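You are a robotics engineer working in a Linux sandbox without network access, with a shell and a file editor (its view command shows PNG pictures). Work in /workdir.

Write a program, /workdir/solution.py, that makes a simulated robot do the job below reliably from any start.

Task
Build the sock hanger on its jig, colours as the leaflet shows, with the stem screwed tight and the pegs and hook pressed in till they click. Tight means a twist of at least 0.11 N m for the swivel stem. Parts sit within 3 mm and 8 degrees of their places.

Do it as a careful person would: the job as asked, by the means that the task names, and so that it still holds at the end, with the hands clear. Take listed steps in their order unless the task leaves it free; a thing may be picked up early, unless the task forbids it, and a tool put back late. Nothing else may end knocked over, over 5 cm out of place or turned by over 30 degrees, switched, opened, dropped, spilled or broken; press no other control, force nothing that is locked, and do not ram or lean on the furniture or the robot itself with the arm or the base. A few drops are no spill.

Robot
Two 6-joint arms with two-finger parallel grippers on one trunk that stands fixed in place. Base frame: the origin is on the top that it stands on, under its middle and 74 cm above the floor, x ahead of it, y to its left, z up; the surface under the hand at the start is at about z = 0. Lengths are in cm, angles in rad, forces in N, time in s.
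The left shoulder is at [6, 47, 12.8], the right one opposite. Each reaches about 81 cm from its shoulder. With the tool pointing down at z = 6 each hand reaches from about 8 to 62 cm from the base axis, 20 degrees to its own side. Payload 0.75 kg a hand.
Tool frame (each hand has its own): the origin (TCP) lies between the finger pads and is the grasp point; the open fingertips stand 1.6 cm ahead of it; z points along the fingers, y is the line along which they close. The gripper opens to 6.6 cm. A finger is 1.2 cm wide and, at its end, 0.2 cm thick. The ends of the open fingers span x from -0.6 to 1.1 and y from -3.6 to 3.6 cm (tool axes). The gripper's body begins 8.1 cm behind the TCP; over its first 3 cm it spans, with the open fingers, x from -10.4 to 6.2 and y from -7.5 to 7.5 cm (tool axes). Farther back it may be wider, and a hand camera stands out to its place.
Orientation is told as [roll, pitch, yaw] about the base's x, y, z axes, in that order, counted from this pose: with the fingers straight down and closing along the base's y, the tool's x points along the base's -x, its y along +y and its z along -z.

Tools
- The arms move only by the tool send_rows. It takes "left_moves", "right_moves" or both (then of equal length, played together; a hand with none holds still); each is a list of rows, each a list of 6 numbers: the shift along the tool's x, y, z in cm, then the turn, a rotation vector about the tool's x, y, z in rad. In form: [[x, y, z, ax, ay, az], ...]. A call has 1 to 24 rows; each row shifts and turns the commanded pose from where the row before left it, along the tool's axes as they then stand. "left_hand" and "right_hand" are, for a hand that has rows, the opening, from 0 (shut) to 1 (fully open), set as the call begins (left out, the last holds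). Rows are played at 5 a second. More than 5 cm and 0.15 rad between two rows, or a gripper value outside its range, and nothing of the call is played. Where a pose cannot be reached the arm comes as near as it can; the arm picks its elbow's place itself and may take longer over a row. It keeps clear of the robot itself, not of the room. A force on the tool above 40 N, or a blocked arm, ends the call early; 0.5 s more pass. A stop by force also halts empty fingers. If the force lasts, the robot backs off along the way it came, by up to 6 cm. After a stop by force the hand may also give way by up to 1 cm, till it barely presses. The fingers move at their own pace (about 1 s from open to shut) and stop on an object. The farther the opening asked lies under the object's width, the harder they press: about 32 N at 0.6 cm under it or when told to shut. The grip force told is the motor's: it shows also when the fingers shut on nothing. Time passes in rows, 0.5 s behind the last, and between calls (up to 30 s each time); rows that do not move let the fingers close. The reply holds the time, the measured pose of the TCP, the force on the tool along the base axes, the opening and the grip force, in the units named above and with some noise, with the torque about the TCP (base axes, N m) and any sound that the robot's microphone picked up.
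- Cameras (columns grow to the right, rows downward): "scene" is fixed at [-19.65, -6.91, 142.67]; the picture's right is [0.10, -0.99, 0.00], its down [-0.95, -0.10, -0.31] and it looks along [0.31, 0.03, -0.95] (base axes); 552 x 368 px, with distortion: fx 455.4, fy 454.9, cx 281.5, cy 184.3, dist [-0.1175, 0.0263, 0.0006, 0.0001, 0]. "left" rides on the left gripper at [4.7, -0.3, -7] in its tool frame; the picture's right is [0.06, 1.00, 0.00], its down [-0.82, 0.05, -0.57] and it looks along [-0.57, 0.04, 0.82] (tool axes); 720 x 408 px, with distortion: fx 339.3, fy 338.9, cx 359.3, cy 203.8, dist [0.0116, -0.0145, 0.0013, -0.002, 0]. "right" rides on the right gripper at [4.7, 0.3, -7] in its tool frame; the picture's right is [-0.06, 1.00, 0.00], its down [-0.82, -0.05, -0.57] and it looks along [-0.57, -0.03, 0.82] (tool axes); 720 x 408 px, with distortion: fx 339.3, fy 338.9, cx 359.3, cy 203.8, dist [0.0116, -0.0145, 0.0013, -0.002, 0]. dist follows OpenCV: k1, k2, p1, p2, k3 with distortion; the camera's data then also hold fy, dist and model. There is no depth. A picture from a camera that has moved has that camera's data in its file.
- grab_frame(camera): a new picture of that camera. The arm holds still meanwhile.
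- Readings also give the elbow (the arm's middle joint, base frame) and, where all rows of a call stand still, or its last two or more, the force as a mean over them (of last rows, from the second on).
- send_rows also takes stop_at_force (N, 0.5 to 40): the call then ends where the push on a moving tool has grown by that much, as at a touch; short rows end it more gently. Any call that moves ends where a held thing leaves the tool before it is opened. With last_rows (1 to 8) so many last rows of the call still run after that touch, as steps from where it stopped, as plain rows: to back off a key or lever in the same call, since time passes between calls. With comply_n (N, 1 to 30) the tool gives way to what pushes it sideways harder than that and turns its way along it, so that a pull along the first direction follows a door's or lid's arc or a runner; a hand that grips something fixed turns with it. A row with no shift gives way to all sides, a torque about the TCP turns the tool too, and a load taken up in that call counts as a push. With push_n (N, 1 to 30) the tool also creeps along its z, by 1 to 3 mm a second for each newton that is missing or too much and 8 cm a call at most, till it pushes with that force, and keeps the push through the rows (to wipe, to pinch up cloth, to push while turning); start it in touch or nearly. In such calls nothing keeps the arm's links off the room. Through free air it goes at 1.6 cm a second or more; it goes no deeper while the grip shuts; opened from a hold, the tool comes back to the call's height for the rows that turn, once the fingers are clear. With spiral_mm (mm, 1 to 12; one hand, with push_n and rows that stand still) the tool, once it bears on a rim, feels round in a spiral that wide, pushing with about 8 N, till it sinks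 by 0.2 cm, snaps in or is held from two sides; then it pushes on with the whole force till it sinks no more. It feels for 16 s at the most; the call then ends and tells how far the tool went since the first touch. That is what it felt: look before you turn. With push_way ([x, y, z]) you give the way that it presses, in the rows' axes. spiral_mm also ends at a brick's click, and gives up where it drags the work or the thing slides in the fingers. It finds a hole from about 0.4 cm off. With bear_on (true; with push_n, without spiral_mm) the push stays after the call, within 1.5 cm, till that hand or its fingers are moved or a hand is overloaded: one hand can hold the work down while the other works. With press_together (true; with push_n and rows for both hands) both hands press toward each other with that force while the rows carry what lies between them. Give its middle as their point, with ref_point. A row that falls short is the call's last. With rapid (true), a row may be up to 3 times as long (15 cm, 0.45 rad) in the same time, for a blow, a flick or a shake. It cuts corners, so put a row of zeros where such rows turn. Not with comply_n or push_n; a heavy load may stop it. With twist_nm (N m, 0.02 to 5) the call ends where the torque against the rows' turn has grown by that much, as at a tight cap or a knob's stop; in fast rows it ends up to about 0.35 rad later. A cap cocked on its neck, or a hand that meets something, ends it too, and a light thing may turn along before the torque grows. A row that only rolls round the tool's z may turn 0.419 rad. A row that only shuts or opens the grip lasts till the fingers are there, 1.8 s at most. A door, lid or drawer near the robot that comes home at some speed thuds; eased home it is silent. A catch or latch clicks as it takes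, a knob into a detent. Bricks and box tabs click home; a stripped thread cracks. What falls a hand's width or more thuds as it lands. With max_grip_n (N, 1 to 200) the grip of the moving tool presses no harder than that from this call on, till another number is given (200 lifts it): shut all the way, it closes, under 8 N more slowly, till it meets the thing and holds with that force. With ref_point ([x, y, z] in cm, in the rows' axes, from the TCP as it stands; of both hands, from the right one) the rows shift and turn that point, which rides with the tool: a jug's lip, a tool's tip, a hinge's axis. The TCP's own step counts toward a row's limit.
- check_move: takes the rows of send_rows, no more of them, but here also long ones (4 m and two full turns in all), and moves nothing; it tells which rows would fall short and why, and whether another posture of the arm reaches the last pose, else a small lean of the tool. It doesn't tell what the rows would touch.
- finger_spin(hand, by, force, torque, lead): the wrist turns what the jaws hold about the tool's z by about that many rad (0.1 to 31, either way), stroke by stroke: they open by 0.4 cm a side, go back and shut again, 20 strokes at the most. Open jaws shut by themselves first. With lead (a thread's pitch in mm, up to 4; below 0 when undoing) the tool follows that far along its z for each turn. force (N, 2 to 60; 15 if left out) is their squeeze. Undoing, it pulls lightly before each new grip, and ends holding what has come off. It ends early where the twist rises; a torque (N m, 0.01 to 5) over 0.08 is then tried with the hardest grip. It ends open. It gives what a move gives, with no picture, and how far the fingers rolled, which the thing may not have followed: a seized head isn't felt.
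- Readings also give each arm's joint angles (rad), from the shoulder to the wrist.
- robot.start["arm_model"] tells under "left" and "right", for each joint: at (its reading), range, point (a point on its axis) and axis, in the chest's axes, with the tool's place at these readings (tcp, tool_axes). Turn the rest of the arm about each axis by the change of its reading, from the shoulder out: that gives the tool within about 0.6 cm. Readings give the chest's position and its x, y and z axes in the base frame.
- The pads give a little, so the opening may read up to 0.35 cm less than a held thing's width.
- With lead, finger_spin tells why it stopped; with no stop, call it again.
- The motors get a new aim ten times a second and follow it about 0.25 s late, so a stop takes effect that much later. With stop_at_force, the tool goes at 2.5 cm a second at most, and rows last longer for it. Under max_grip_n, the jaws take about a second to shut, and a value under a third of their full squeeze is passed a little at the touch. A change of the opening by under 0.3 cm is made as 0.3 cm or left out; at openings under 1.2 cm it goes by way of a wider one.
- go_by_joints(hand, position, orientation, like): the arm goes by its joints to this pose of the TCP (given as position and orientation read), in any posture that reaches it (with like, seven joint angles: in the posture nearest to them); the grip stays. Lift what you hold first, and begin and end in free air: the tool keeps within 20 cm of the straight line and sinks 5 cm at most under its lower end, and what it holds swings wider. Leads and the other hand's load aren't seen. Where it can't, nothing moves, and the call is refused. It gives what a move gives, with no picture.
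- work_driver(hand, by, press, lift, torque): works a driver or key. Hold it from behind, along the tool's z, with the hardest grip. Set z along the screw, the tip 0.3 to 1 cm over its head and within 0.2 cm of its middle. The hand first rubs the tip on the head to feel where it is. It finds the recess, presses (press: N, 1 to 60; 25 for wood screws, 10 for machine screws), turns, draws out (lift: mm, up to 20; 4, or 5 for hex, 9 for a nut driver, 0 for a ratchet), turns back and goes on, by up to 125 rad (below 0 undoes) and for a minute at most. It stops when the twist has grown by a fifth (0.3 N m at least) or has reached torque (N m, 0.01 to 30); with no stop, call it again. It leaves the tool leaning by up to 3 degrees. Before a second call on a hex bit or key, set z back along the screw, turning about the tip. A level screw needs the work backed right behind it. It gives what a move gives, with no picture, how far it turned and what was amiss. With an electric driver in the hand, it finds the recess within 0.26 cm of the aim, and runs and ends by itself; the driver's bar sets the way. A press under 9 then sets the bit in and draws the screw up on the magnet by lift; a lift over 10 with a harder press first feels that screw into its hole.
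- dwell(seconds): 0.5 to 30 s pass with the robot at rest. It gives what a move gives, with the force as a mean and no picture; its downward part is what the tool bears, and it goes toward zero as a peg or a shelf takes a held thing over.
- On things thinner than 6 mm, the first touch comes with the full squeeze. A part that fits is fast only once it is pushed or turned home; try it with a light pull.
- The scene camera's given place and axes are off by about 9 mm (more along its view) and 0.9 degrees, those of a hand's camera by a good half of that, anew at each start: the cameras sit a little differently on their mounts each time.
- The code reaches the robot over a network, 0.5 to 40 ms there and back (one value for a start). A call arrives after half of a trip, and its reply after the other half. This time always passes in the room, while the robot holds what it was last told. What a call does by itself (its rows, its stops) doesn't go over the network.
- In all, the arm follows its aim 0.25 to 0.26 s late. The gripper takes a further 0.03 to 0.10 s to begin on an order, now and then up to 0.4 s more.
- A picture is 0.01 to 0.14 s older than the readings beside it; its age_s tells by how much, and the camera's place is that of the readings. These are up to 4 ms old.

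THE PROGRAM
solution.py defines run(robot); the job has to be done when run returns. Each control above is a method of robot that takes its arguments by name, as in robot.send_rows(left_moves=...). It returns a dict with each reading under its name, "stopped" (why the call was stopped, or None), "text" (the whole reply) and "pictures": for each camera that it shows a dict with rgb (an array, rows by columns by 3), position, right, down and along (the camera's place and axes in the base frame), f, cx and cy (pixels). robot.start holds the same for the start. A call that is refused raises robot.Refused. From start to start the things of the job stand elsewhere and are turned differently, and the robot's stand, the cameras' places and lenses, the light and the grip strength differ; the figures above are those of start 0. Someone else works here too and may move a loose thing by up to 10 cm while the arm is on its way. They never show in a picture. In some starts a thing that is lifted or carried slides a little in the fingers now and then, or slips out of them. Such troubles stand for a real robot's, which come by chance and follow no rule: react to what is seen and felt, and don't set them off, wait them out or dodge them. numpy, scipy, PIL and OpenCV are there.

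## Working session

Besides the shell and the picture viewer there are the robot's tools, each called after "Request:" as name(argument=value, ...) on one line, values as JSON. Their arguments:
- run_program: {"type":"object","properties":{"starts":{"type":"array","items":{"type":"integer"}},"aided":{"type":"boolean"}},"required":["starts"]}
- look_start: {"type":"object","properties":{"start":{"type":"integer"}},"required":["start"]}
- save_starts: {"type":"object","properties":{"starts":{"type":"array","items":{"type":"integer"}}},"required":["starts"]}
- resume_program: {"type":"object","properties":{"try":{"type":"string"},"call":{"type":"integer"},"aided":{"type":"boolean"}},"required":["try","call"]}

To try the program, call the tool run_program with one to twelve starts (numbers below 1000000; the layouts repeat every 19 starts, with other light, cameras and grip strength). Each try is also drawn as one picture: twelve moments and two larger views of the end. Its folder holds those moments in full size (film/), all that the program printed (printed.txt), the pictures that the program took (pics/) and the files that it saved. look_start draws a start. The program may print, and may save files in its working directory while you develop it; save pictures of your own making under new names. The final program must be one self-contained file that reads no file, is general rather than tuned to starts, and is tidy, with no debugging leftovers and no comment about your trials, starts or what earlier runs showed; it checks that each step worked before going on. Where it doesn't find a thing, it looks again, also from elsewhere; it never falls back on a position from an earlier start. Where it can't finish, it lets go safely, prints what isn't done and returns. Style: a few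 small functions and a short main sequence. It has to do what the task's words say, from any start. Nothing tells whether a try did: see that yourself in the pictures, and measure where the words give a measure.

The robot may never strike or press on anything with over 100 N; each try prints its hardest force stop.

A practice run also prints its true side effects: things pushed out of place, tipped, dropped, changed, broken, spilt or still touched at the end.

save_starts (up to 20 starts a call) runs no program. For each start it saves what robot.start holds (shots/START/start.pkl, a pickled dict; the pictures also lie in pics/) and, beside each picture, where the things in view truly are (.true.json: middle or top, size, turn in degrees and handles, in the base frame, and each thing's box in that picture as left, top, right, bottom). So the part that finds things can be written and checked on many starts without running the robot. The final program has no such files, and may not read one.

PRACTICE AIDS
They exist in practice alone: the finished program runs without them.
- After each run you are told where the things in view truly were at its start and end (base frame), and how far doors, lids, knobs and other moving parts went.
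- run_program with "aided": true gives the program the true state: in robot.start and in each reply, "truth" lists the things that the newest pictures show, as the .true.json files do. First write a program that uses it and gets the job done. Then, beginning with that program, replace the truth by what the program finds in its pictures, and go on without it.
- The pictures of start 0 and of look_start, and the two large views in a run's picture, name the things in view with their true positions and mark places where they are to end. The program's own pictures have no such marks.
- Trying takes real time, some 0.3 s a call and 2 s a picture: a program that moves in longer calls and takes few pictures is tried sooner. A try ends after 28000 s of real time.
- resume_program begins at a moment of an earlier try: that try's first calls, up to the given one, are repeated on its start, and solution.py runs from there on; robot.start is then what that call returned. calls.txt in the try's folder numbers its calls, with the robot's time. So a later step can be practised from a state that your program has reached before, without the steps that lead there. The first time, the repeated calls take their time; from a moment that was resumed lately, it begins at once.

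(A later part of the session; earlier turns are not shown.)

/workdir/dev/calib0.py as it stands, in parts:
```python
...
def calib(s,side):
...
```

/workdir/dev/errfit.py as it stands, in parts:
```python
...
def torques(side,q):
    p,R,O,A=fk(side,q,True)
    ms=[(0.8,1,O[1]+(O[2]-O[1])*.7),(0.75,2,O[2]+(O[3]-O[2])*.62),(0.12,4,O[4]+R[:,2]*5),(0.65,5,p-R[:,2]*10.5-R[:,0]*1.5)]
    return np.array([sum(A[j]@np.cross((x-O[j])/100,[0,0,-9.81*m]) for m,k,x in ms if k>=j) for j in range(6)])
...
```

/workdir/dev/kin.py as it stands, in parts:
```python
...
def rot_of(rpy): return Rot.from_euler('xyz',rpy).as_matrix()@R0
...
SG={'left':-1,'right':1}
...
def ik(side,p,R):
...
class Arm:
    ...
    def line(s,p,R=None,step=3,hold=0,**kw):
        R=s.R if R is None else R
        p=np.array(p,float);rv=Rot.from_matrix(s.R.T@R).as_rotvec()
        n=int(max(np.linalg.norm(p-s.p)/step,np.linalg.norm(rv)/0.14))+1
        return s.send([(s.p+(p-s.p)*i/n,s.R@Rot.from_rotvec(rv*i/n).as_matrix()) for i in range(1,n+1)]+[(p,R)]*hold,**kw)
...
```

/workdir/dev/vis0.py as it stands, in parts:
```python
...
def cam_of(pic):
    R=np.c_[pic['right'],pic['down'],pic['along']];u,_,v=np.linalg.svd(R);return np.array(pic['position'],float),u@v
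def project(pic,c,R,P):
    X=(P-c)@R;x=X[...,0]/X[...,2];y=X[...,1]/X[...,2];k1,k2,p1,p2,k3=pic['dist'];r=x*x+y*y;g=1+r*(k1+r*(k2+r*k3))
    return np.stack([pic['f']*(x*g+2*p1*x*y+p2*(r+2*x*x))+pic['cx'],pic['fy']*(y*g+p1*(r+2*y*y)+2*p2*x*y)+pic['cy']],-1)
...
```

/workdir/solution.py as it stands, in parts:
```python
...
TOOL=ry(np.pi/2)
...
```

```bash
cd /workdir; sed -n 1,14p runs/006_start0/out.txt | cut -c1-150; cat > tmp/t.py <<'E'
import sys; sys.path.insert(0,'dev')
from calib0 import *
np.set_printoptions(precision=1)
log=pickle.load(open('runs/006_start0/log.pkl','rb'))
for side in SG:
    D=[e for e in log if e['kind']=='db' and e['side']==side]
    Q=np.array([ik(side,np.array(e['r'][side+'_position']),rot_of(e['r'][side+'_orientation'])) for e in D]);Cm=np.array([ik(side,e['p'],e['R']) for e in D])
    M=np.diff(Q,axis=0);E=(Q-Cm)[1:]
    for j in range(6):
        print(side,j,'+',(E[M[:,j]>.004,j]*1000).round().astype(int)[:16],'-',(E[M[:,j]<-.004,j]*1000).round().astype(int)[:16])
C={s:calib(0,s) for s in SG}
V=[];out=[]
T=[[12.9,23.8,.8]]*7+[[38.7,28,10.5]]*5+[[14,-12.8,.8]]*7+[[37.8,-27,12.1]]*6
for e,t in zip([e for e in log if e['kind']=='pic'],T):
    s=e['side'];pic=e['r']['pictures'][s];c0,R_=cam_of(pic);k=C[s]
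    c,R=k['cam'](ik(s,c0-R_@k['mR'].T@k['mc'],R_@k['mR'].T),k['x']);V.append((pic,c,R,t))
    u,v=project(pic,c,R,np.array(t));im=cv2.getRectSubPix(pic['rgb'][:,:,::-1].copy(),(230,230),(u,v));cv2.drawMarker(im,(115,115),(255,0,255),markerSize=6);out.append(im)
pickle.dump(V,open('tmp/partviews.pkl','wb'))
out+=[out[0]*0]*3
cv2.imwrite('tmp/a.png',cv2.resize(np.vstack([np.hstack(out[k:k+7]) for k in range(0,28,7)]),None,fx=1.2,fy=1.2,interpolation=cv2.INTER_CUBIC))
E
python3 tmp/t.py
```

```text
1 right cmd [ 28. -30.  30.] err [ 0.07  0.17 -0.09] [0.005 0.004 0.002] F [2.3, 2.4, 3.1] w 6.61 0.1  
time_s: 2.5
left_position: [27.79, 7.74, 28.19]
left_orientation: [0.017, 0.012, -0.007]
left_wrist_force: [0.5, -1.0, 0.5]
left_ft_torque: [-0.04, -0.04, -0.01]
left_width: 6.61
left_grasp_force: 0.1
left_joint angles: [1.063, 0.394, 0.0, 0.838, 0.003, 1.93, 1.058]
left_elbow: [14.29, 32.08, 38.21]
right_position: [28.01, -30.01, 29.84]
right_orientation: [-0.003, 0.005, 0.002]
right_wrist_force: [0.3, 0.3, 1.0]
right_ft_torque: [0.07, -0.01, -0.01]
left 0 + [-10  -5  -2  -6  -3  -4  -6  -7  -5  -2  -2  -1  -3  -4] - [ 6  6  5  2 -2  2  5 -1 -1  8  4  8  7  2  8  7]
left 1 + [ 6  1  5  7  5  5  2  2  6  5  9 10 10 13  7] - [23 24 21 22 22 26 21 16 30 27 25 26 37]
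left 2 + [  2   7   0  -1  11  -2   2   7   4   7   5   5   2   2 -11  -8] - [16 18 18 18 21 17 23 17 29 19 19 28  8 14  0]
left 3 + [ -8  -2  -7  -3  -5   1  -7  -5  -5  -4  -1  -7 -15  -6 -13  -5] - [ 5  9  3  5  0  7  3  9  0  6  3  5  5 -3  1  5]
left 4 + [-8 -4 -2  0 -5  0 -8 -6 -3 -4 -5 -5  0 -3 -8 -5] - [ 5  3  5  5  8  9  2 10  7 14 10  6 10  8 12  7]
left 5 + [-10 -12  -3  -3  -8  -8 -12 -11  -4  -5 -14 -10   2  -4  -3 -10] - [ 6  8  5  2  7  5  3  3  3  2  8 10  5  7  6 11]
right 0 + [ -8 -10  -6  -6  -3  -4  -3  -9  -7 -12  -7 -11  -7  -7   1  -2] - [-3  5  3  5  3  0  8  4 11  1  8  1  5 11]
right 1 + [ 2  5  2  2  9  5  6  1 10  6  5 -1 -2  9  4  2] - [19 13 14 12 14 22 16 16 17 20 21 18 21 18 25]
right 2 + [ 4 -7 -2 -4  8  5  3 12  2  4 -5 10] - [17 16 19  8 16 11 19 23 13 14 14 15 11 25 25 23]
right 3 + [ -2  -4  -7 -10 -11  -7  -7  -8  -2 -11  -4  -4 -18  -7  -9  -7] - [ 3  6  4  3  4  0  0  7  5  7  3  8 -1  6  0  8]
right 4 + [-1 -5 -1 -6 -5 -1  0 -4  4 -6 -3  2 -1 -7 -4 -4] - [ 3  3  7  7 10  6 16 10  4  6 -3 15  9  7  2 15]
right 5 + [ -7  -8  -2  -5  -5  -9  -7  -8 -13 -16 -14  -5  -5   0  -8 -12] - [16 -1  4  5  8  9  7  7 -1  5 10 15  9  3 12  8]
```

View /workdir/tmp/a.png

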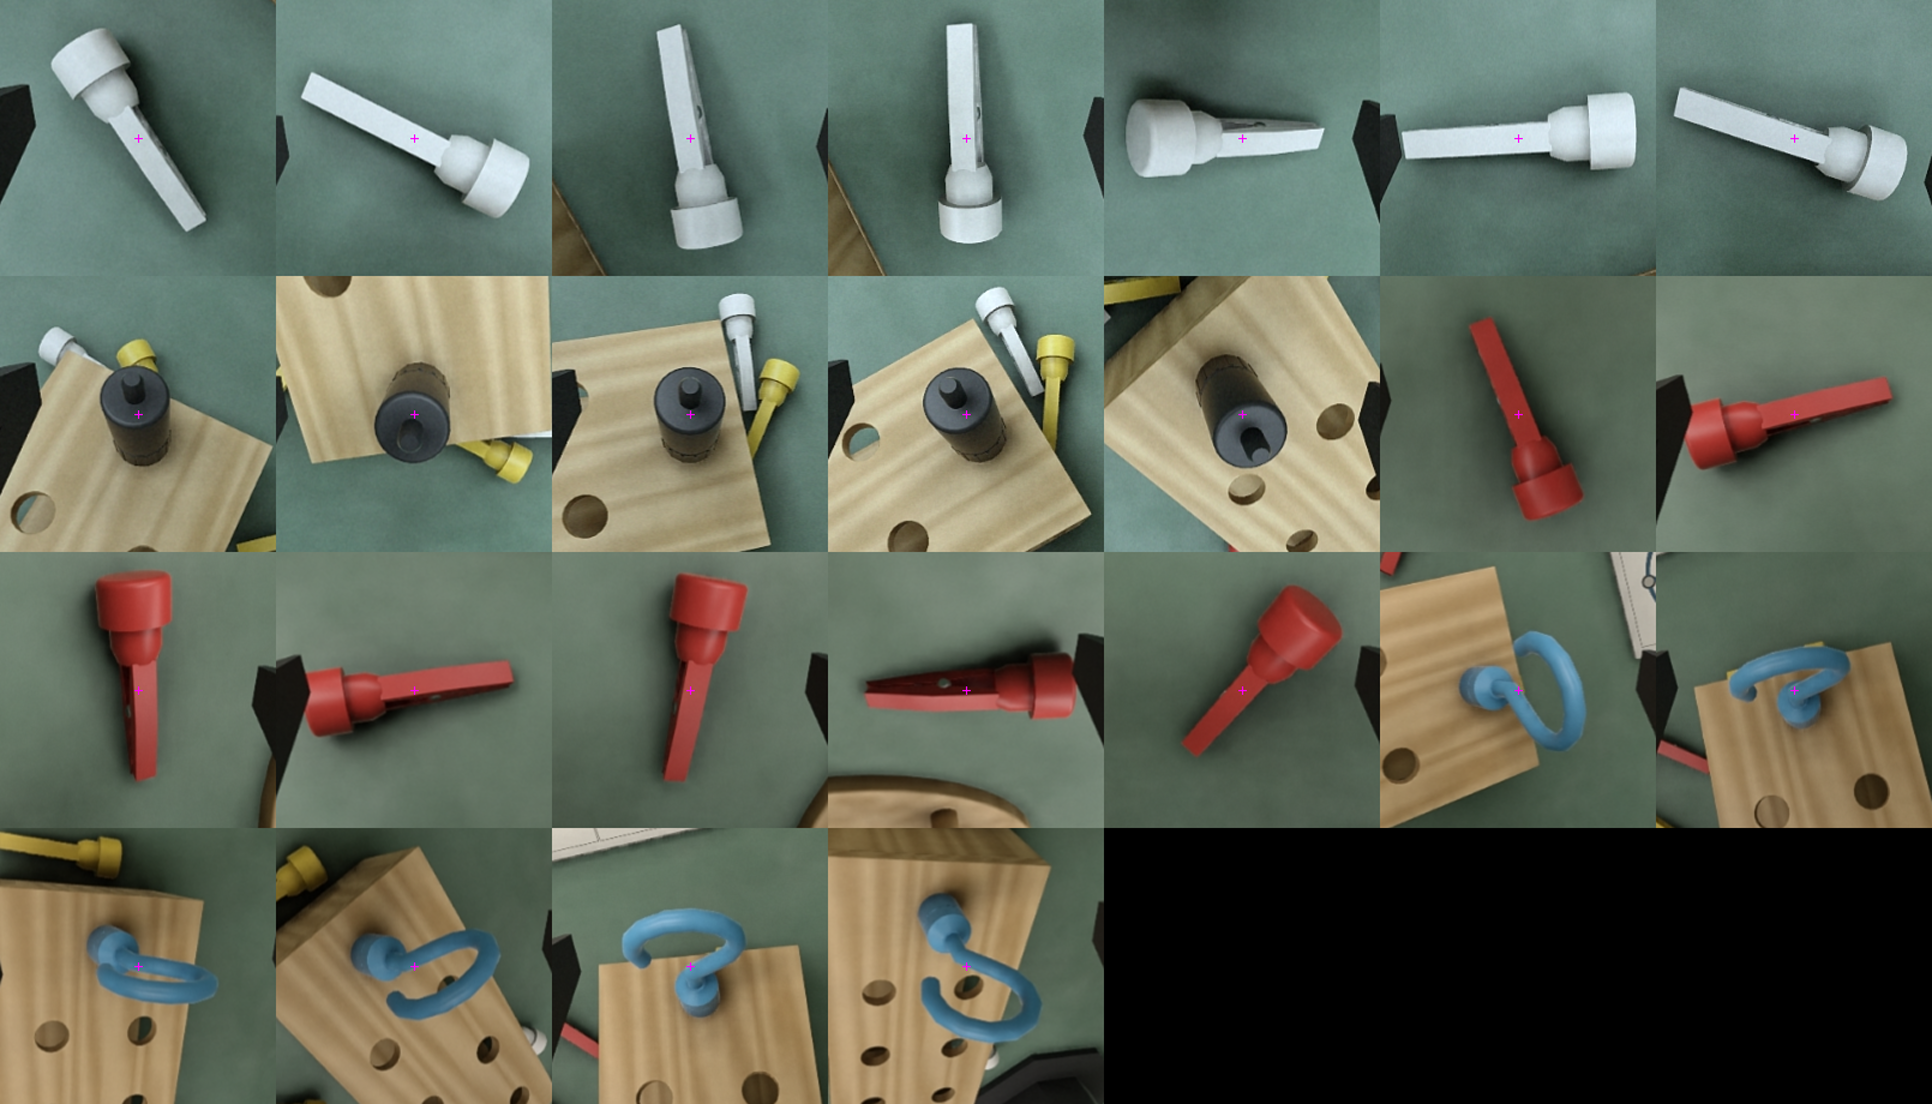

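```bash
cd /workdir; cat > tmp/t.py <<'E'
import sys; sys.path.insert(0,'dev')
from vis0 import *
V=pickle.load(open('tmp/partviews.pkl','rb'))
def rect(k,ax,side=None,L=5.5,Wd=3.2,s=60):
    pic,c,R,t=V[k];t=np.array(t);ax=np.array(ax,float)
    if side is None: side=np.cross(ax,c-t);side/=np.linalg.norm(side)
    A,Z=np.meshgrid(np.arange(-Wd,Wd,1/s),np.arange(-L,L,1/s))
    uv=project(pic,c,R,t+A[...,None]*side-Z[...,None]*ax).astype(np.float32);im=cv2.remap(pic['rgb'][:,:,::-1],uv[...,0],uv[...,1],cv2.INTER_CUBIC)
    for g in range(-5,6):
        col=(0,255,255) if g==0 else (255,0,255)
        if abs(g)<Wd: cv2.line(im,(int((Wd+g)*s),0),(int((Wd+g)*s),999),col)
        cv2.line(im,(0,int((L+g)*s)),(999,int((L+g)*s)),col)
    v=c-t;print(k,'view angle to axis',np.degrees(np.arccos(v@ax/np.linalg.norm(v))).round(),np.linalg.norm(v).round(1))
    return im
def d(a): a=np.radians(a);return -np.array([np.cos(a)*.99,np.sin(a)*.99,-.139])
o=[rect(5,d(-103)),rect(1,d(-103)),rect(4,d(-103)),rect(17,d(-29)),rect(14,d(-29))]
o2=[rect(7,[0,0,1]),rect(11,[0,0,1]),rect(23,[0,0,1],np.array([0,1.,0])),rect(24,[0,0,1],np.array([0,1.,0])),rect(22,[0,0,1],np.array([0,1.,0]))]
cv2.imwrite('tmp/a.png',np.vstack([np.hstack(o),np.hstack(o2)]))
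E
python3 tmp/t.py
```

```text
5 view angle to axis 82.0 13.8
1 view angle to axis 87.0 13.8
4 view angle to axis 56.0 14.5
17 view angle to axis 90.0 15.5
14 view angle to axis 68.0 15.1
7 view angle to axis 24.0 17.0
11 view angle to axis 28.0 15.2
23 view angle to axis 24.0 18.4
24 view angle to axis 41.0 17.9
22 view angle to axis 31.0 17.9
```

View /workdir/tmp/a.png

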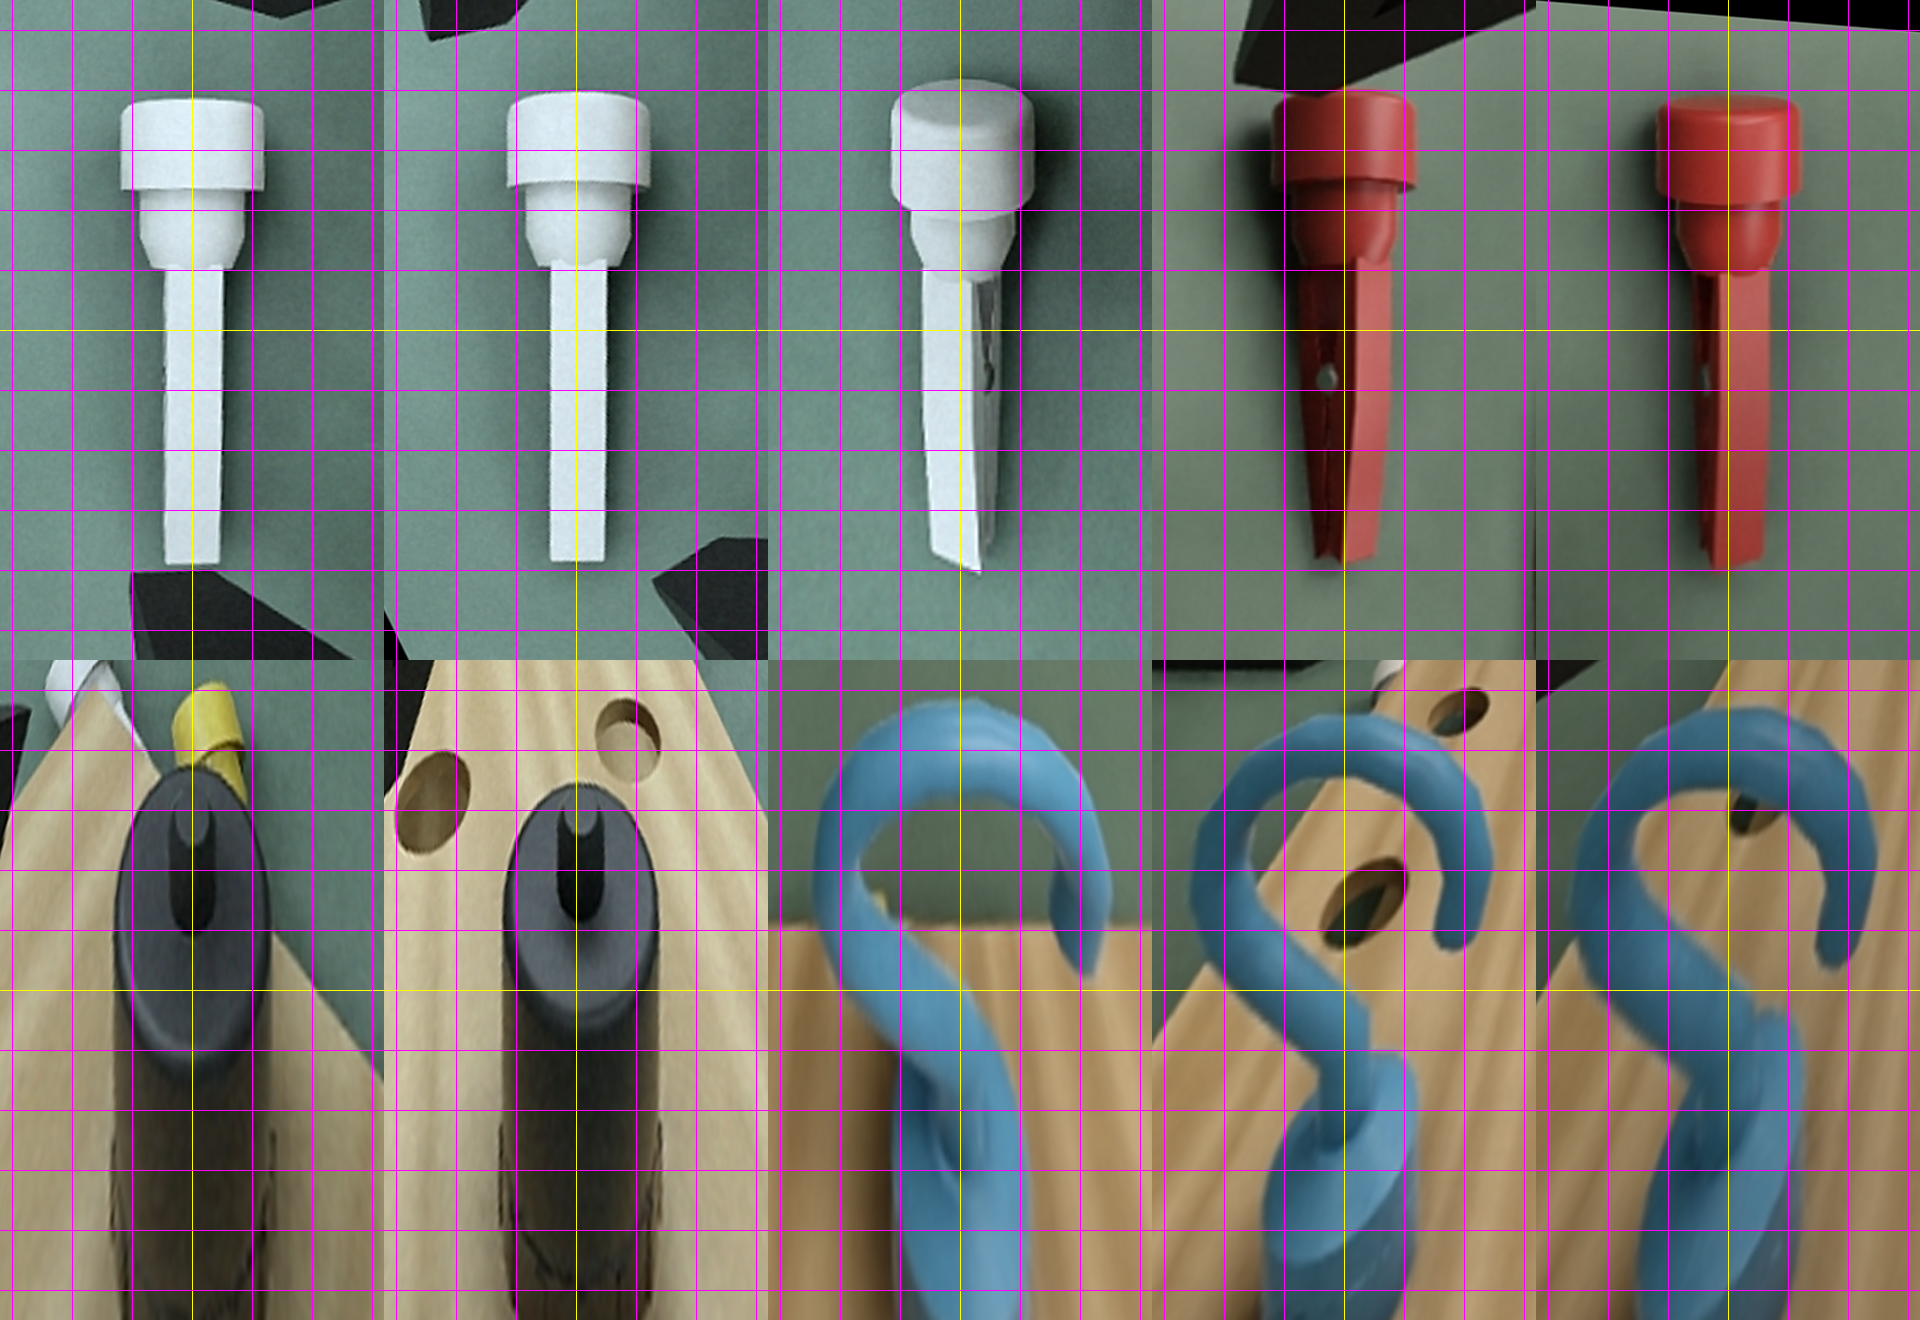

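```bash
cd /workdir
cat > dev/core.py <<'E'
import numpy as np, pickle, cv2, contextlib
from scipy.spatial.transform import Rotation as Rot
np.set_printoptions(linewidth=200,suppress=True,precision=2)
def rx(a): c,s=np.cos(a),np.sin(a); return np.array([[1,0,0],[0,c,-s],[0,s,c]])
def ry(a): c,s=np.cos(a),np.sin(a); return np.array([[c,0,s],[0,1,0],[-s,0,c]])
def rz(a): c,s=np.cos(a),np.sin(a); return np.array([[c,-s,0],[s,c,0],[0,0,1]])
def rv(v): return Rot.from_rotvec(v).as_matrix()
def unit(v): v=np.array(v,float); return v/np.linalg.norm(v)
DOWN=np.diag([-1.,1,-1]);TOOL=ry(np.pi/2);UP=np.array([0,0,1.])
LO=np.array([-3.,-1.75,.4,-2.98,.2,-2.98]);HI=np.array([3.,1.17,3.0,2.98,2.15,2.98])
BAND=np.array([.0045,.007,.007,.004,.004,.006])
LOG=[]
def look_at(cam,target,up):
    a=unit(np.array(target,float)-cam);d=-np.array(up,float);d=unit(d-a*(d@a))
    R=np.c_[np.cross(d,a),d,a]@np.array([[0,1,0],[-.8192,0,-.5736],[-.5736,0,.8192]])
    return np.array(cam)-R@[4.7,0,-7],R
class Arm:
    def __init__(s,robot,side,x):
        s.robot,s.side,s.sg=robot,side,(1 if side=='right' else -1)
        s.S=np.array([6,-47.*s.sg,12.8]);s.x=x
        s.read(robot.start);s.aim=s.q.copy();s.way=np.zeros(6)
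    def fk(s,q):
        B=rz(s.sg*q[0])@ry(q[1]);C=B@ry(q[2]-np.pi/2);F=C@rx(s.sg*q[3])@ry(q[4])@rx(s.sg*q[5])
        return s.S+B@[6,0,30]+C@[30,0,0]+F@[20,0,0],F@TOOL
    def ik(s,p,R):
        w=np.array(p)-20*R[:,2]-s.S;h=np.arctan2(w[1],w[0]);r=np.hypot(w[0],w[1]);d=min(np.hypot(r,w[2]),60.59);a=np.hypot(6,30)
        q1=np.pi/2-np.arctan2(w[2],r)-np.arccos((a*a+d*d-900)/(2*a*d))-np.arctan(.2)
        q2=np.pi-np.arccos((a*a+900-d*d)/(2*a*30))+np.arctan(.2)
        M=(rz(h)@ry(q1+q2-np.pi/2)).T@R@TOOL.T
        return np.array([s.sg*h,q1,q2,s.sg*np.arctan2(M[1,0],-M[2,0]),np.arccos(np.clip(M[0,0],-1,1)),s.sg*np.arctan2(M[0,1],M[0,2])])
    def pose(s,q=None):
        p,R=s.fk((s.q if q is None else q)+s.x[:6]);B=rv(s.x[9:12]);return s.S+B@(p-s.S)+s.x[6:9],B@R
    def solve(s,p,R):
        B=rv(s.x[9:12]);q=s.ik(s.S+B.T@(np.array(p)-s.S-s.x[6:9]),B.T@R)-s.x[:6]
        return q if np.all((q>LO)&(q<HI)) else None
    def read(s,r):
        s.r=r;s.q=s.ik(np.array(r[s.side+'_position']),Rot.from_euler('xyz',r[s.side+'_orientation']).as_matrix()@DOWN);s.width=r[s.side+'_width']
    def play(s,aims,hand=None,tag='',**kw):
        rows=[];p,R=s.fk(s.aim)
        for a in aims:
            p2,R2=s.fk(a);rows.append([*(R.T@(p2-p)).tolist(),*Rot.from_matrix(R.T@R2).as_rotvec().tolist()]);p,R=p2,R2
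        if hand is not None: kw[s.side+'_hand']=min(hand/6.6,1)
        for i in range(0,len(rows),24):
            s.read(s.robot.send_rows(**{s.side+'_moves':rows[i:i+24]},**kw))
            if s.r['stopped']: break
        s.aim=aims[-1]
        if s.r['stopped'] or 'push_n' in kw: s.aim=s.q.copy();s.way*=0
        s.note(tag)
    def note(s,tag=''):
        r=s.r;p,R=s.pose()
        extra=[l for l in r['text'].split('\n') if not any(l.startswith(k) for k in ('time_s','left_','right_','chest','left joints','right joints'))]
        LOG.append(dict(kind='move',side=s.side,q=s.q,aim=s.aim,r=r))
        print(len(LOG),r['time_s'],s.side,tag,p,'lag',((s.aim-s.q)*1000).round(),'F',r[s.side+'_wrist_force'],'w',s.width,r[s.side+'_grasp_force'],r['stopped'] or '',extra or '')
    def follow(s,path,hold=1,**kw):
        aims=[];lag=s.aim-s.q-BAND*s.way;q=s.q
        for q2 in path:
            s.way=np.clip(s.way+(q2-q)/.002,-1,1);aims.append(q2+lag+BAND*s.way);q=q2
        s.play(aims+aims[-1:]*hold,**kw)
    def go(s,p,R,**kw):
        q=s.solve(p,R);assert q is not None,('unreachable',p)
        n=1
        while True:
            Q=[s.q+(q-s.q)*i/n for i in range(n+1)];P=[s.fk(x) for x in Q]
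            if all(np.linalg.norm(a[0]-b[0])<3.5 and Rot.from_matrix(a[1].T@b[1]).magnitude()<.11 for a,b in zip(P,P[1:])): break
            n+=1
        s.follow(Q[1:],**kw)
    def line(s,p2,R2=None,step=2,**kw):
        p,R=s.pose();R2=R if R2 is None else R2;w=Rot.from_matrix(R.T@R2).as_rotvec();p2=np.array(p2,float)
        n=int(max(np.linalg.norm(p2-p)/step,np.linalg.norm(w)/.11))+1
        Q=[s.solve(p+(p2-p)*i/n,R@rv(w*i/n)) for i in range(1,n+1)];assert all(q is not None for q in Q),('unreachable',p2)
        s.follow(Q,**kw)
    def settle(s,p,R,tol=.08,n=5):
        for _ in range(n):
            p1,R1=s.pose();print('   err',p1-p,Rot.from_matrix(R1.T@R).magnitude().round(3))
            if np.linalg.norm(p1-p)<tol: break
            s.line(p,R,step=.15,tag='settle')
    def grip(s,w,n=1,**kw): s.play([s.aim]*n,hand=w,tag='grip',**kw)
    def snap(s,tag=''):
        r=s.robot.grab_frame(camera=s.side);LOG.append(dict(kind='pic',side=s.side,q=s.q,r=r,tag=tag))
        print(len(LOG),'pic',s.side,tag,[(t['name'],t['centre'],t['tilt'],t['yaw']) for t in r.get('truth',[]) if t['centre'][2]>1.5 and t['name'] not in('peg stand','leaflet')]);return r
def frame(z,x):
    z=unit(z);x=np.array(x,float);x=unit(x-z*(x@z));return np.c_[x,np.cross(z,x),z]
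def heading(a): return np.array([np.cos(a),np.sin(a),0])
def run(robot):
    with open('out.txt','w') as f,contextlib.redirect_stdout(f):
        try: job(robot,Arm(robot,'left',np.array(XL)),Arm(robot,'right',np.array(XR)))
        finally: pickle.dump(LOG,open('log.pkl','wb'))
E
python3 - <<'E' > dev/cal0.py
import sys; sys.path.insert(0,'dev')
from calib0 import *
for s,n in(('left','XL'),('right','XR')):
    x=calib(0,s)['x'];D=[d for d in data if d['s']==0 and d['side']==s];t=np.mean([torques(s,d['q']) for d in D],0)
    print(n,'=',np.r_[x[:6]+x[6:12]*t,x[12:]].round(5).tolist())
E
cat > dev/x.sh <<'E'
#!/bin/sh
cat dev/core.py dev/cal0.py $1 > solution.py
E
cat > dev/e5.py <<'E'
def job(robot,L,R):
    R.go([28,-30,30],DOWN);L.go([18,24,26],DOWN)
    h=heading(np.radians(-103));ax=h*.99-UP*.139;top=np.array([12.9,23.8,.8])-3.8*ax
    al=np.radians(45);Rt=frame(h*np.sin(al)-UP*np.cos(al),-UP)
    head=top+.6*ax;g=np.array([.2,0,1.0]);p=head-Rt@g
    eye=np.array([31-4.243,4.243,8.33])
    R.go(*look_at(np.array([20,-8,24.]),eye+[0,0,1],UP))
    L.go(p+UP*14,Rt,hand=4);L.line(p+UP*4,Rt);L.settle(p+UP*4,Rt);L.snap('pre')
    L.line(p,Rt,step=.6);L.settle(p,Rt);L.snap('at');L.grip(0);L.snap('shut')
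    p1,R1=L.pose();a=R1.T@ax;t=R1.T@(top-p1);t[1]=0;print('in hand',a,t)
    L.line(p+UP*14);L.snap('lifted')
    f=unit([20,-43,0]);Ri=frame(-UP,f)@frame(a,[1,0,0]).T
    def at(z): return eye+UP*(1.4+z)-Ri@t
    L.go(at(10),Ri);L.line(at(7.2),Ri);L.settle(at(7.2),Ri);L.snap('hover');R.snap('hover')
    L.line(at(2),Ri,step=.5);L.snap('in');R.snap('in')
    L.grip(4);R.snap('released');L.line(at(6),Ri);R.snap('up');L.snap('up')
    L.go(eye+UP*6,DOWN@rz(.6),hand=.8);L.settle(eye+UP*5.5-DOWN@rz(.6)@[.2,0,0],DOWN@rz(.6));R.snap('above')
    p0,R0=L.pose();lag=L.aim-L.q
    for k in range(1,14):
        L.play([L.solve(p0-UP*(1+.3*k),R0)+lag]*2,tag='press')
        if k%4==0: R.snap('press')
        if L.r['stopped'] or L.r['left_wrist_force'][2]>30: break
    L.play([L.solve(p0+UP*3,R0)+lag]*2);R.snap('end')
E
dev/x.sh dev/e5.py
```

```text
(no output)
```

Request:
run_program(starts=[0], aided=true)

```text
start 0: the program crashed; ended at 20 s after 6 calls; force stops 0; side effects: none; picture: runs/007_start0/film.png
truly, at the start (base frame, cm): hanging peg middle [43.4, 34.9, 0.8], turned -92.0 degrees; hanging peg middle [13.0, -24.4, 0.8], turned -22.0 degrees; hanging peg middle [12.9, 23.8, 0.8], turned -103.0 degrees; hanging peg middle [21.0, -35.3, 0.8], turned 23.0 degrees; hanging peg middle [31.4, -16.2, 0.9], turned -49.0 degrees; hanging peg middle [39.8, 18.0, 0.8], turned 131.0 degrees; hanging peg middle [42.5, -25.7, 0.8], turned 87.0 degrees; hanging peg middle [43.9, 30.4, 0.8], turned -122.0 degrees; hanging peg middle [26.2, 35.1, 0.8], turned -19.0 degrees; hanging peg middle [38.6, -16.4, 0.8], turned -126.0 degrees; hanging peg middle [36.3, 16.3, 0.9], turned -56.0 degrees; hanging peg middle [14.0, -12.8, 0.8], turned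 -29.0 degrees; swivel stem middle [38.7, 28.0, 10.5], turned -88.0 degrees; swivel hook middle [37.8, -27.0, 12.1], turned -90.0 degrees; hanger ring middle [31.0, 0.0, 8.9], turned -90.0 degrees; peg stand middle [29.5, -27.0, 4.3], turned -90.0 degrees
truly, at the end (base frame, cm): hanging peg middle [43.4, 34.9, 0.8], turned -92.0 degrees; hanging peg middle [13.0, -24.4, 0.8], turned -22.0 degrees; hanging peg middle [12.9, 23.8, 0.8], turned -103.0 degrees; hanging peg middle [31.4, -16.2, 0.9], turned -49.0 degrees; hanging peg middle [39.8, 18.0, 0.8], turned 131.0 degrees; hanging peg middle [42.5, -25.7, 0.8], turned 87.0 degrees; hanging peg middle [43.9, 30.4, 0.8], turned -122.0 degrees; hanging peg middle [26.2, 35.1, 0.8], turned -19.0 degrees; hanging peg middle [38.6, -16.4, 0.8], turned -126.0 degrees; hanging peg middle [36.3, 16.3, 0.9], turned -56.0 degrees; hanging peg middle [14.0, -12.8, 0.8], turned -29.0 degrees; swivel stem middle [38.7, 28.0, 10.5], turned -88.0 degrees; swivel hook middle [37.8, -27.0, 12.1], turned -90.0 degrees; hanger ring middle [31.0, 0.0, 8.9], turned -90.0 degrees; peg stand middle [30.4, 27.7, 4.3], turned -88.0 degrees; peg stand middle [29.5, -27.0, 4.3], turned -90.0 degrees
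Traceback (most recent call last):
  File "solution.py", line 86, in run
    try: job(robot,Arm(robot,'left',np.array(XL)),Arm(robot,'right',np.array(XR)))
         ~~~^^^^^^^^^^^^^^^^^^^^^^^^^^^^^^^^^^^^^^^^^^^^^^^^^^^^^^^^^^^^^^^^^^^^^^
  File "solution.py", line 97, in job
    L.go(p+UP*14,Rt,hand=4);L.line(p+UP*4,Rt);L.settle(p+UP*4,Rt);L.snap('pre')
                                              ~~~~~~~~^^^^^^^^^^^
  File "solution.py", line 74, in settle
    p1,R1=s.pose();print('   err',p1-p,Rot.from_matrix(R1.T@R).magnitude().round(3))
                                       ^^^^^^^^^^^^^^^^^^^^^^^^^^^^^^^^^^^^^^^^^
AttributeError: 'float' object has no attribute 'round'
```

```bash
cd /workdir; sed -i 's/Rot.from_matrix(R1.T@R).magnitude().round(3)/round(Rot.from_matrix(R1.T@R).magnitude(),3)/' dev/core.py; dev/x.sh dev/e5.py
cat > dev/pics.py <<'E'
import sys,pickle,cv2,numpy as np
log=pickle.load(open(sys.argv[1]+'/log.pkl','rb'));sc=float(sys.argv[2]);cols=int(sys.argv[3]);sel=set(map(int,sys.argv[4:]))
ims=[]
for i,e in enumerate(log):
    if e['kind']=='pic' and (not sel or i+1 in sel):
        im=cv2.resize(e['r']['pictures'][e['side']]['rgb'][:,:,::-1],None,fx=sc,fy=sc,interpolation=cv2.INTER_AREA);cv2.putText(im,f"{i+1} {e['side'][0]} {e['tag']}",(4,16),0,.55,(0,255,255),1);ims.append(im)
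while len(ims)%cols: ims.append(ims[0]*0)
cv2.imwrite('tmp/a.png',np.vstack([np.hstack(ims[k:k+cols]) for k in range(0,len(ims),cols)]))
E
```

```text
(no output)
```

Request:
run_program(starts=[0], aided=true)

```text
start 0: the program crashed; ended at 41 s after 20 calls; force stops 6, the hardest at 56 N; side effects: none; picture: runs/008_start0/film.png
truly, at the start (base frame, cm): hanging peg middle [43.4, 34.9, 0.8], turned -92.0 degrees; hanging peg middle [13.0, -24.4, 0.8], turned -22.0 degrees; hanging peg middle [12.9, 23.8, 0.8], turned -103.0 degrees; hanging peg middle [21.0, -35.3, 0.8], turned 23.0 degrees; hanging peg middle [31.4, -16.2, 0.9], turned -49.0 degrees; hanging peg middle [39.8, 18.0, 0.8], turned 131.0 degrees; hanging peg middle [42.5, -25.7, 0.8], turned 87.0 degrees; hanging peg middle [43.9, 30.4, 0.8], turned -122.0 degrees; hanging peg middle [26.2, 35.1, 0.8], turned -19.0 degrees; hanging peg middle [38.6, -16.4, 0.8], turned -126.0 degrees; hanging peg middle [36.3, 16.3, 0.9], turned -56.0 degrees; hanging peg middle [14.0, -12.8, 0.8], turned -29.0 degrees; swivel stem middle [38.7, 28.0, 10.5], turned -88.0 degrees; swivel hook middle [37.8, -27.0, 12.1], turned -90.0 degrees; hanger ring middle [31.0, 0.0, 8.9], turned -90.0 degrees; peg stand middle [29.5, -27.0, 4.3], turned -90.0 degrees
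truly, at the end (base frame, cm): hanging peg middle [43.4, 34.9, 0.8], turned -92.0 degrees; hanging peg middle [13.0, -24.4, 0.8], turned -22.0 degrees; hanging peg middle [12.9, 23.8, 0.8], turned -103.0 degrees; hanging peg middle [21.0, -35.3, 0.8], turned 23.0 degrees; hanging peg middle [31.4, -16.2, 0.9], turned -49.0 degrees; hanging peg middle [39.8, 17.8, 0.8], turned 134.0 degrees; hanging peg middle [44.5, 30.1, 0.8], turned -108.0 degrees; hanging peg middle [26.2, 35.1, 0.8], turned -19.0 degrees; hanging peg middle [38.6, -16.4, 0.8], turned -126.0 degrees; hanging peg middle [36.3, 16.3, 0.9], turned -56.0 degrees; hanging peg middle [14.0, -12.8, 0.8], turned -29.0 degrees; swivel stem middle [40.2, 26.8, 10.5], turned -87.0 degrees; swivel hook middle [37.8, -27.0, 12.1], turned -90.0 degrees; hanger ring middle [31.0, 0.0, 8.9], turned -90.0 degrees; peg stand middle [31.9, 26.3, 4.3], turned -87.0 degrees; peg stand middle [29.5, -27.0, 4.3], turned -90.0 degrees
Traceback (most recent call last):
  File "solution.py", line 86, in run
    try: job(robot,Arm(robot,'left',np.array(XL)),Arm(robot,'right',np.array(XR)))
         ~~~^^^^^^^^^^^^^^^^^^^^^^^^^^^^^^^^^^^^^^^^^^^^^^^^^^^^^^^^^^^^^^^^^^^^^^
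  File "solution.py", line 103, in job
    L.go(at(10),Ri);L.line(at(7.2),Ri);L.settle(at(7.2),Ri);L.snap('hover');R.snap('hover')
    ~~~~^^^^^^^^^^^
  File "solution.py", line 60, in go
    q=s.solve(p,R);assert q is not None,('unreachable',p)
                          ^^^^^^^^^^^^^
AssertionError: ('unreachable', array([25.06,  7.84, 19.19]))
```

```bash
cd /workdir; d=$(ls -d runs/*|tail -1); cut -c1-210 $d/out.txt | sed "s/('swivel[^)]*)//g; s/('hanger ring[^)]*)//g"; python3 dev/pics.py $d .66 3
```

```text
1 1.8 right  [ 28.07 -30.01  29.94] lag [-2. -8.  6. -5. -2. -5.] F [2.3, 2.5, 3.1] w 6.61 0.1  
2 3.9 left  [18.05 23.95 26.08] lag [-2. -2.  5.  1.  4. -3.] F [1.0, -2.5, 2.3] w 6.61 0.0  
3 13.6 right  [22.76 -2.88 17.98] lag [ 7. 10.  3. -5.  5. 10.] F [0.9, -1.0, 0.1] w 6.61 0.0  
4 18.5 left  [13.52 27.49 16.17] lag [ 3.  9. -0. -5. -3.  7.] F [1.8, -1.6, 2.2] w 4.0 0.1  
5 20.5 left  [13.53 27.33  5.96] lag [ -1.  16.  -2. -10.   2.   2.] F [1.4, 1.3, 2.4] w 4.0 0.0  
   err [-0.21 -0.11 -0.13] 0.01
6 21.6 left settle [13.6  27.45  6.15] lag [ -5.   2.  -8. -18.  -1.  10.] F [1.2, -1.9, -1.3] w 4.0 0.0  
   err [-0.14  0.02  0.05] 0.009
7 22.7 left settle [13.76 27.45  6.02] lag [ -2.   4. -13. -17.  -1.  18.] F [-0.2, 1.5, -2.0] w 4.0 0.0  
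   err [ 0.02  0.02 -0.07] 0.006
8 pic left pre [, , ]
9 24.2 left  [14.57 26.61  5.74] lag [0. 0. 0. 0. 0. 0.] F [-2.3, 0.7, 4.0] w 4.0 0.1 stopped in row 5 (left hand): the force on the tool passed its limit at 56 N (the readings are from after the stop); the com
   err [ 0.83 -0.83  3.65] 0.08
10 26.6 left settle [14.88 26.29  5.75] lag [0. 0. 0. 0. 0. 0.] F [-0.4, 0.3, -0.3] w 4.0 0.0 stopped in row 10 (left hand): the force on the tool passed its limit at 44 N (the readings are from after the stop)
   err [ 1.14 -1.15  3.65] 0.115
11 29.1 left settle [15.08 26.09  5.7 ] lag [0. 0. 0. 0. 0. 0.] F [-1.5, 1.8, 2.3] w 3.97 0.0 stopped in row 11 (left hand): the force on the tool passed its limit at 42 N (the readings are from after the stop)
   err [ 1.34 -1.35  3.61] 0.14
12 31.8 left settle [15.24 25.87  5.68] lag [0. 0. 0. 0. 0. 0.] F [-1.3, 1.6, 2.4] w 3.97 0.1 stopped in row 11 (left hand): the force on the tool passed its limit at 42 N (the readings are from after the stop)
   err [ 1.5  -1.57  3.58] 0.16
13 34.5 left settle [15.34 25.86  5.62] lag [0. 0. 0. 0. 0. 0.] F [-1.5, 1.4, 3.4] w 3.97 0.1 stopped in row 11 (left hand): the force on the tool passed its limit at 41 N (the readings are from after the stop)
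   err [ 1.6  -1.58  3.53] 0.172
14 37.4 left settle [15.38 25.81  5.65] lag [0. 0. 0. 0. 0. 0.] F [-1.7, 1.0, 1.4] w 3.97 0.2 stopped in row 12 (left hand): the force on the tool passed its limit at 41 N (the readings are from after the stop)
15 pic left at [, , ]
16 38.6 left grip [15.37 25.89  5.54] lag [-1.  0.  0.  7.  5. -4.] F [1.4, 0.8, -1.0] w 0.0 24.7  ['stops so far: 6, the hardest at 56 N']
17 pic left shut [, , ]
in hand [-0.54  0.01  0.84] [3.64 0.   1.7 ]
18 40.5 left  [13.63 27.5  15.92] lag [ -3.  -5. -13.   2.   7.   9.] F [-0.2, -1.1, -2.7] w 0.0 24.8  ['stops so far: 6, the hardest at 56 N']
19 pic left lifted [, , ]
```

View /workdir/tmp/a.png

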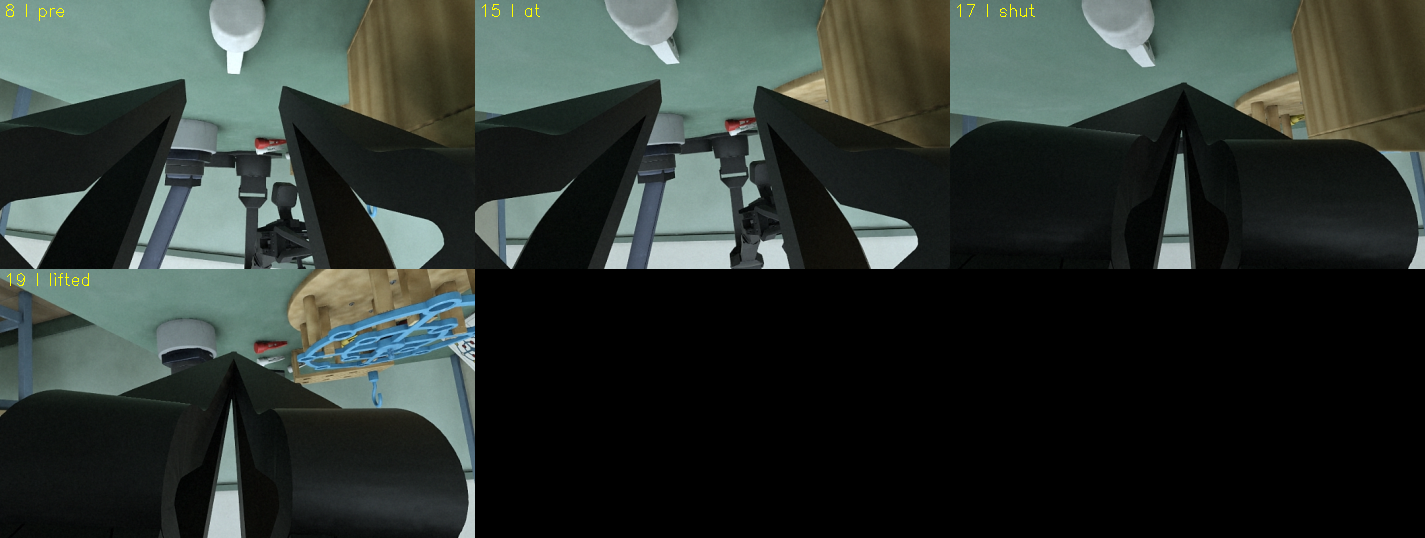

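```bash
cd /workdir
cat > dev/e5.py <<'E'
def job(robot,L,R):
    R.go([28,-30,30],DOWN);L.go([18,24,26],DOWN)
    h=heading(np.radians(-103));ax=h*.99-UP*.139;top=np.array([12.9,23.8,.8])-3.8*ax
    Rt=frame(-UP,h);head=top+.7*ax;g=np.array([.2,0,.9]);p=head-Rt@g
    eye=np.array([31-4.243,4.243,8.33])
    L.go(p+UP*14,Rt,hand=4);L.line(p+UP*4,Rt);L.settle(p+UP*4,Rt);L.snap('pre')
    L.line(p,Rt,step=.6);L.settle(p,Rt);L.snap('at');L.grip(0);L.snap('shut')
    L.line(p+UP*12)
    h=heading(np.radians(90));ax=h*.99-UP*.139;head=np.array([9,16,1.28]);top=head-.7*ax;Rt=frame(-UP,h);p=head-Rt@g
    L.go(p+UP*12,Rt);L.line(p+UP*2,Rt);L.line(p,Rt,step=.4);L.settle(p,Rt);L.snap('down');L.grip(4);L.snap('free')
    al=np.radians(42);Rt=frame(h*np.sin(al)-UP*np.cos(al),UP);g=np.array([.2,0,1.0]);p=head-Rt@g
    L.line(p+UP*3,Rt);L.settle(p+UP*3,Rt);L.snap('pre')
    L.line(p,Rt,step=.6);L.settle(p,Rt);L.snap('at');L.grip(0);L.snap('shut')
    p1,R1=L.pose();a=R1.T@ax;t=R1.T@(top-p1);t[1]=0;print('in hand',a,t)
    L.line(p+UP*16);L.snap('lifted')
    R.go(*look_at(np.array([16,-8,22.]),eye+[0,0,-1],UP))
    f=unit([20,-43,0]);Ri=frame(-UP,-f)@frame(a,[1,0,0]).T
    def at(z): return eye+UP*(1.4+z)-Ri@t
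    L.go(at(10),Ri);L.line(at(7.2),Ri);L.settle(at(7.2),Ri);L.snap('hover');R.snap('hover')
    L.line(at(2),Ri,step=.5);L.snap('in');R.snap('in')
    L.grip(4);R.snap('released');L.line(at(6),Ri);R.snap('up')
    L.go(eye+UP*6,DOWN@rz(.6),hand=.8);L.settle(eye+UP*5.5-DOWN@rz(.6)@[.2,0,0],DOWN@rz(.6));R.snap('above')
    p0,R0=L.pose();lag=L.aim-L.q
    for k in range(1,16):
        L.play([L.solve(p0-UP*(1+.4*k),R0)+lag]*2,tag='press')
        if k%4==0: R.snap('press')
        if L.r['stopped'] or L.r['left_wrist_force'][2]>30: break
    L.play([L.solve(p0,R0)+lag,L.solve(p0+UP*3,R0)+lag]);R.snap('end')
E
dev/x.sh dev/e5.py; sed -i "s/ and t\['name'\] not in('peg stand','leaflet')/ and t['name'] in WATCH/; s/^LOG=\[\]/LOG=[];WATCH=['hanging peg']/; s/p1,R1=s.pose();print('   err'.*/p1,R1=s.pose()/" dev/core.py; dev/x.sh dev/e5.py
```

```text
(no output)
```

Request:
run_program(starts=[0], aided=true)

```text
start 0: the program crashed; ended at 102 s after 87 calls; force stops 0; side effects: sh ring is still touched; picture: runs/009_start0/film.png
truly, at the start (base frame, cm): hanging peg middle [43.4, 34.9, 0.8], turned -92.0 degrees; hanging peg middle [13.0, -24.4, 0.8], turned -22.0 degrees; hanging peg middle [12.9, 23.8, 0.8], turned -103.0 degrees; hanging peg middle [21.0, -35.3, 0.8], turned 23.0 degrees; hanging peg middle [31.4, -16.2, 0.9], turned -49.0 degrees; hanging peg middle [39.8, 18.0, 0.8], turned 131.0 degrees; hanging peg middle [42.5, -25.7, 0.8], turned 87.0 degrees; hanging peg middle [43.9, 30.4, 0.8], turned -122.0 degrees; hanging peg middle [26.2, 35.1, 0.8], turned -19.0 degrees; hanging peg middle [38.6, -16.4, 0.8], turned -126.0 degrees; hanging peg middle [36.3, 16.3, 0.9], turned -56.0 degrees; hanging peg middle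 [14.0, -12.8, 0.8], turned -29.0 degrees; swivel stem middle [38.7, 28.0, 10.5], turned -88.0 degrees; swivel hook middle [37.8, -27.0, 12.1], turned -90.0 degrees; hanger ring middle [31.0, 0.0, 8.9], turned -90.0 degrees; peg stand middle [29.5, -27.0, 4.3], turned -90.0 degrees
truly, at the end (base frame, cm): hanging peg middle [43.4, 34.9, 0.8], turned -92.0 degrees; hanging peg middle [13.0, -24.4, 0.8], turned -22.0 degrees; hanging peg middle [9.0, 31.7, 0.9], turned 40.0 degrees; hanging peg middle [21.0, -35.3, 0.8], turned 23.0 degrees; hanging peg middle [31.4, -16.2, 0.9], turned -49.0 degrees; hanging peg middle [39.8, 18.0, 0.8], turned 131.0 degrees; hanging peg middle [43.9, 30.4, 0.8], turned -122.0 degrees; hanging peg middle [26.2, 35.1, 0.8], turned -19.0 degrees; hanging peg middle [38.6, -16.4, 0.8], turned -126.0 degrees; hanging peg middle [36.3, 16.3, 0.9], turned -56.0 degrees; hanging peg middle [14.0, -12.8, 0.8], turned -29.0 degrees; swivel stem middle [38.7, 28.0, 10.5], turned -88.0 degrees; swivel hook middle [37.8, -27.0, 12.1], turned -90.0 degrees; hanger ring middle [31.1, -0.1, 8.9], turned -90.0 degrees; peg stand middle [30.4, 27.7, 4.3], turned -88.0 degrees; peg stand middle [29.5, -27.0, 4.3], turned -90.0 degrees
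Traceback (most recent call last):
  File "solution.py", line 86, in run
    try: job(robot,Arm(robot,'left',np.array(XL)),Arm(robot,'right',np.array(XR)))
         ~~~^^^^^^^^^^^^^^^^^^^^^^^^^^^^^^^^^^^^^^^^^^^^^^^^^^^^^^^^^^^^^^^^^^^^^^
  File "solution.py", line 117, in job
    L.play([L.solve(p0,R0)+lag,L.solve(p0+UP*3,R0)+lag]);R.snap('end')
    ~~~~~~^^^^^^^^^^^^^^^^^^^^^^^^^^^^^^^^^^^^^^^^^^^^^^
  File "solution.py", line 44, in play
    s.read(s.robot.send_rows(**{s.side+'_moves':rows[i:i+24]},**kw))
           ~~~~~~~~~~~~~~~~~^^^^^^^^^^^^^^^^^^^^^^^^^^^^^^^^^^^^^^^
Refused: row 1 steps farther than a row can; nothing moved
```

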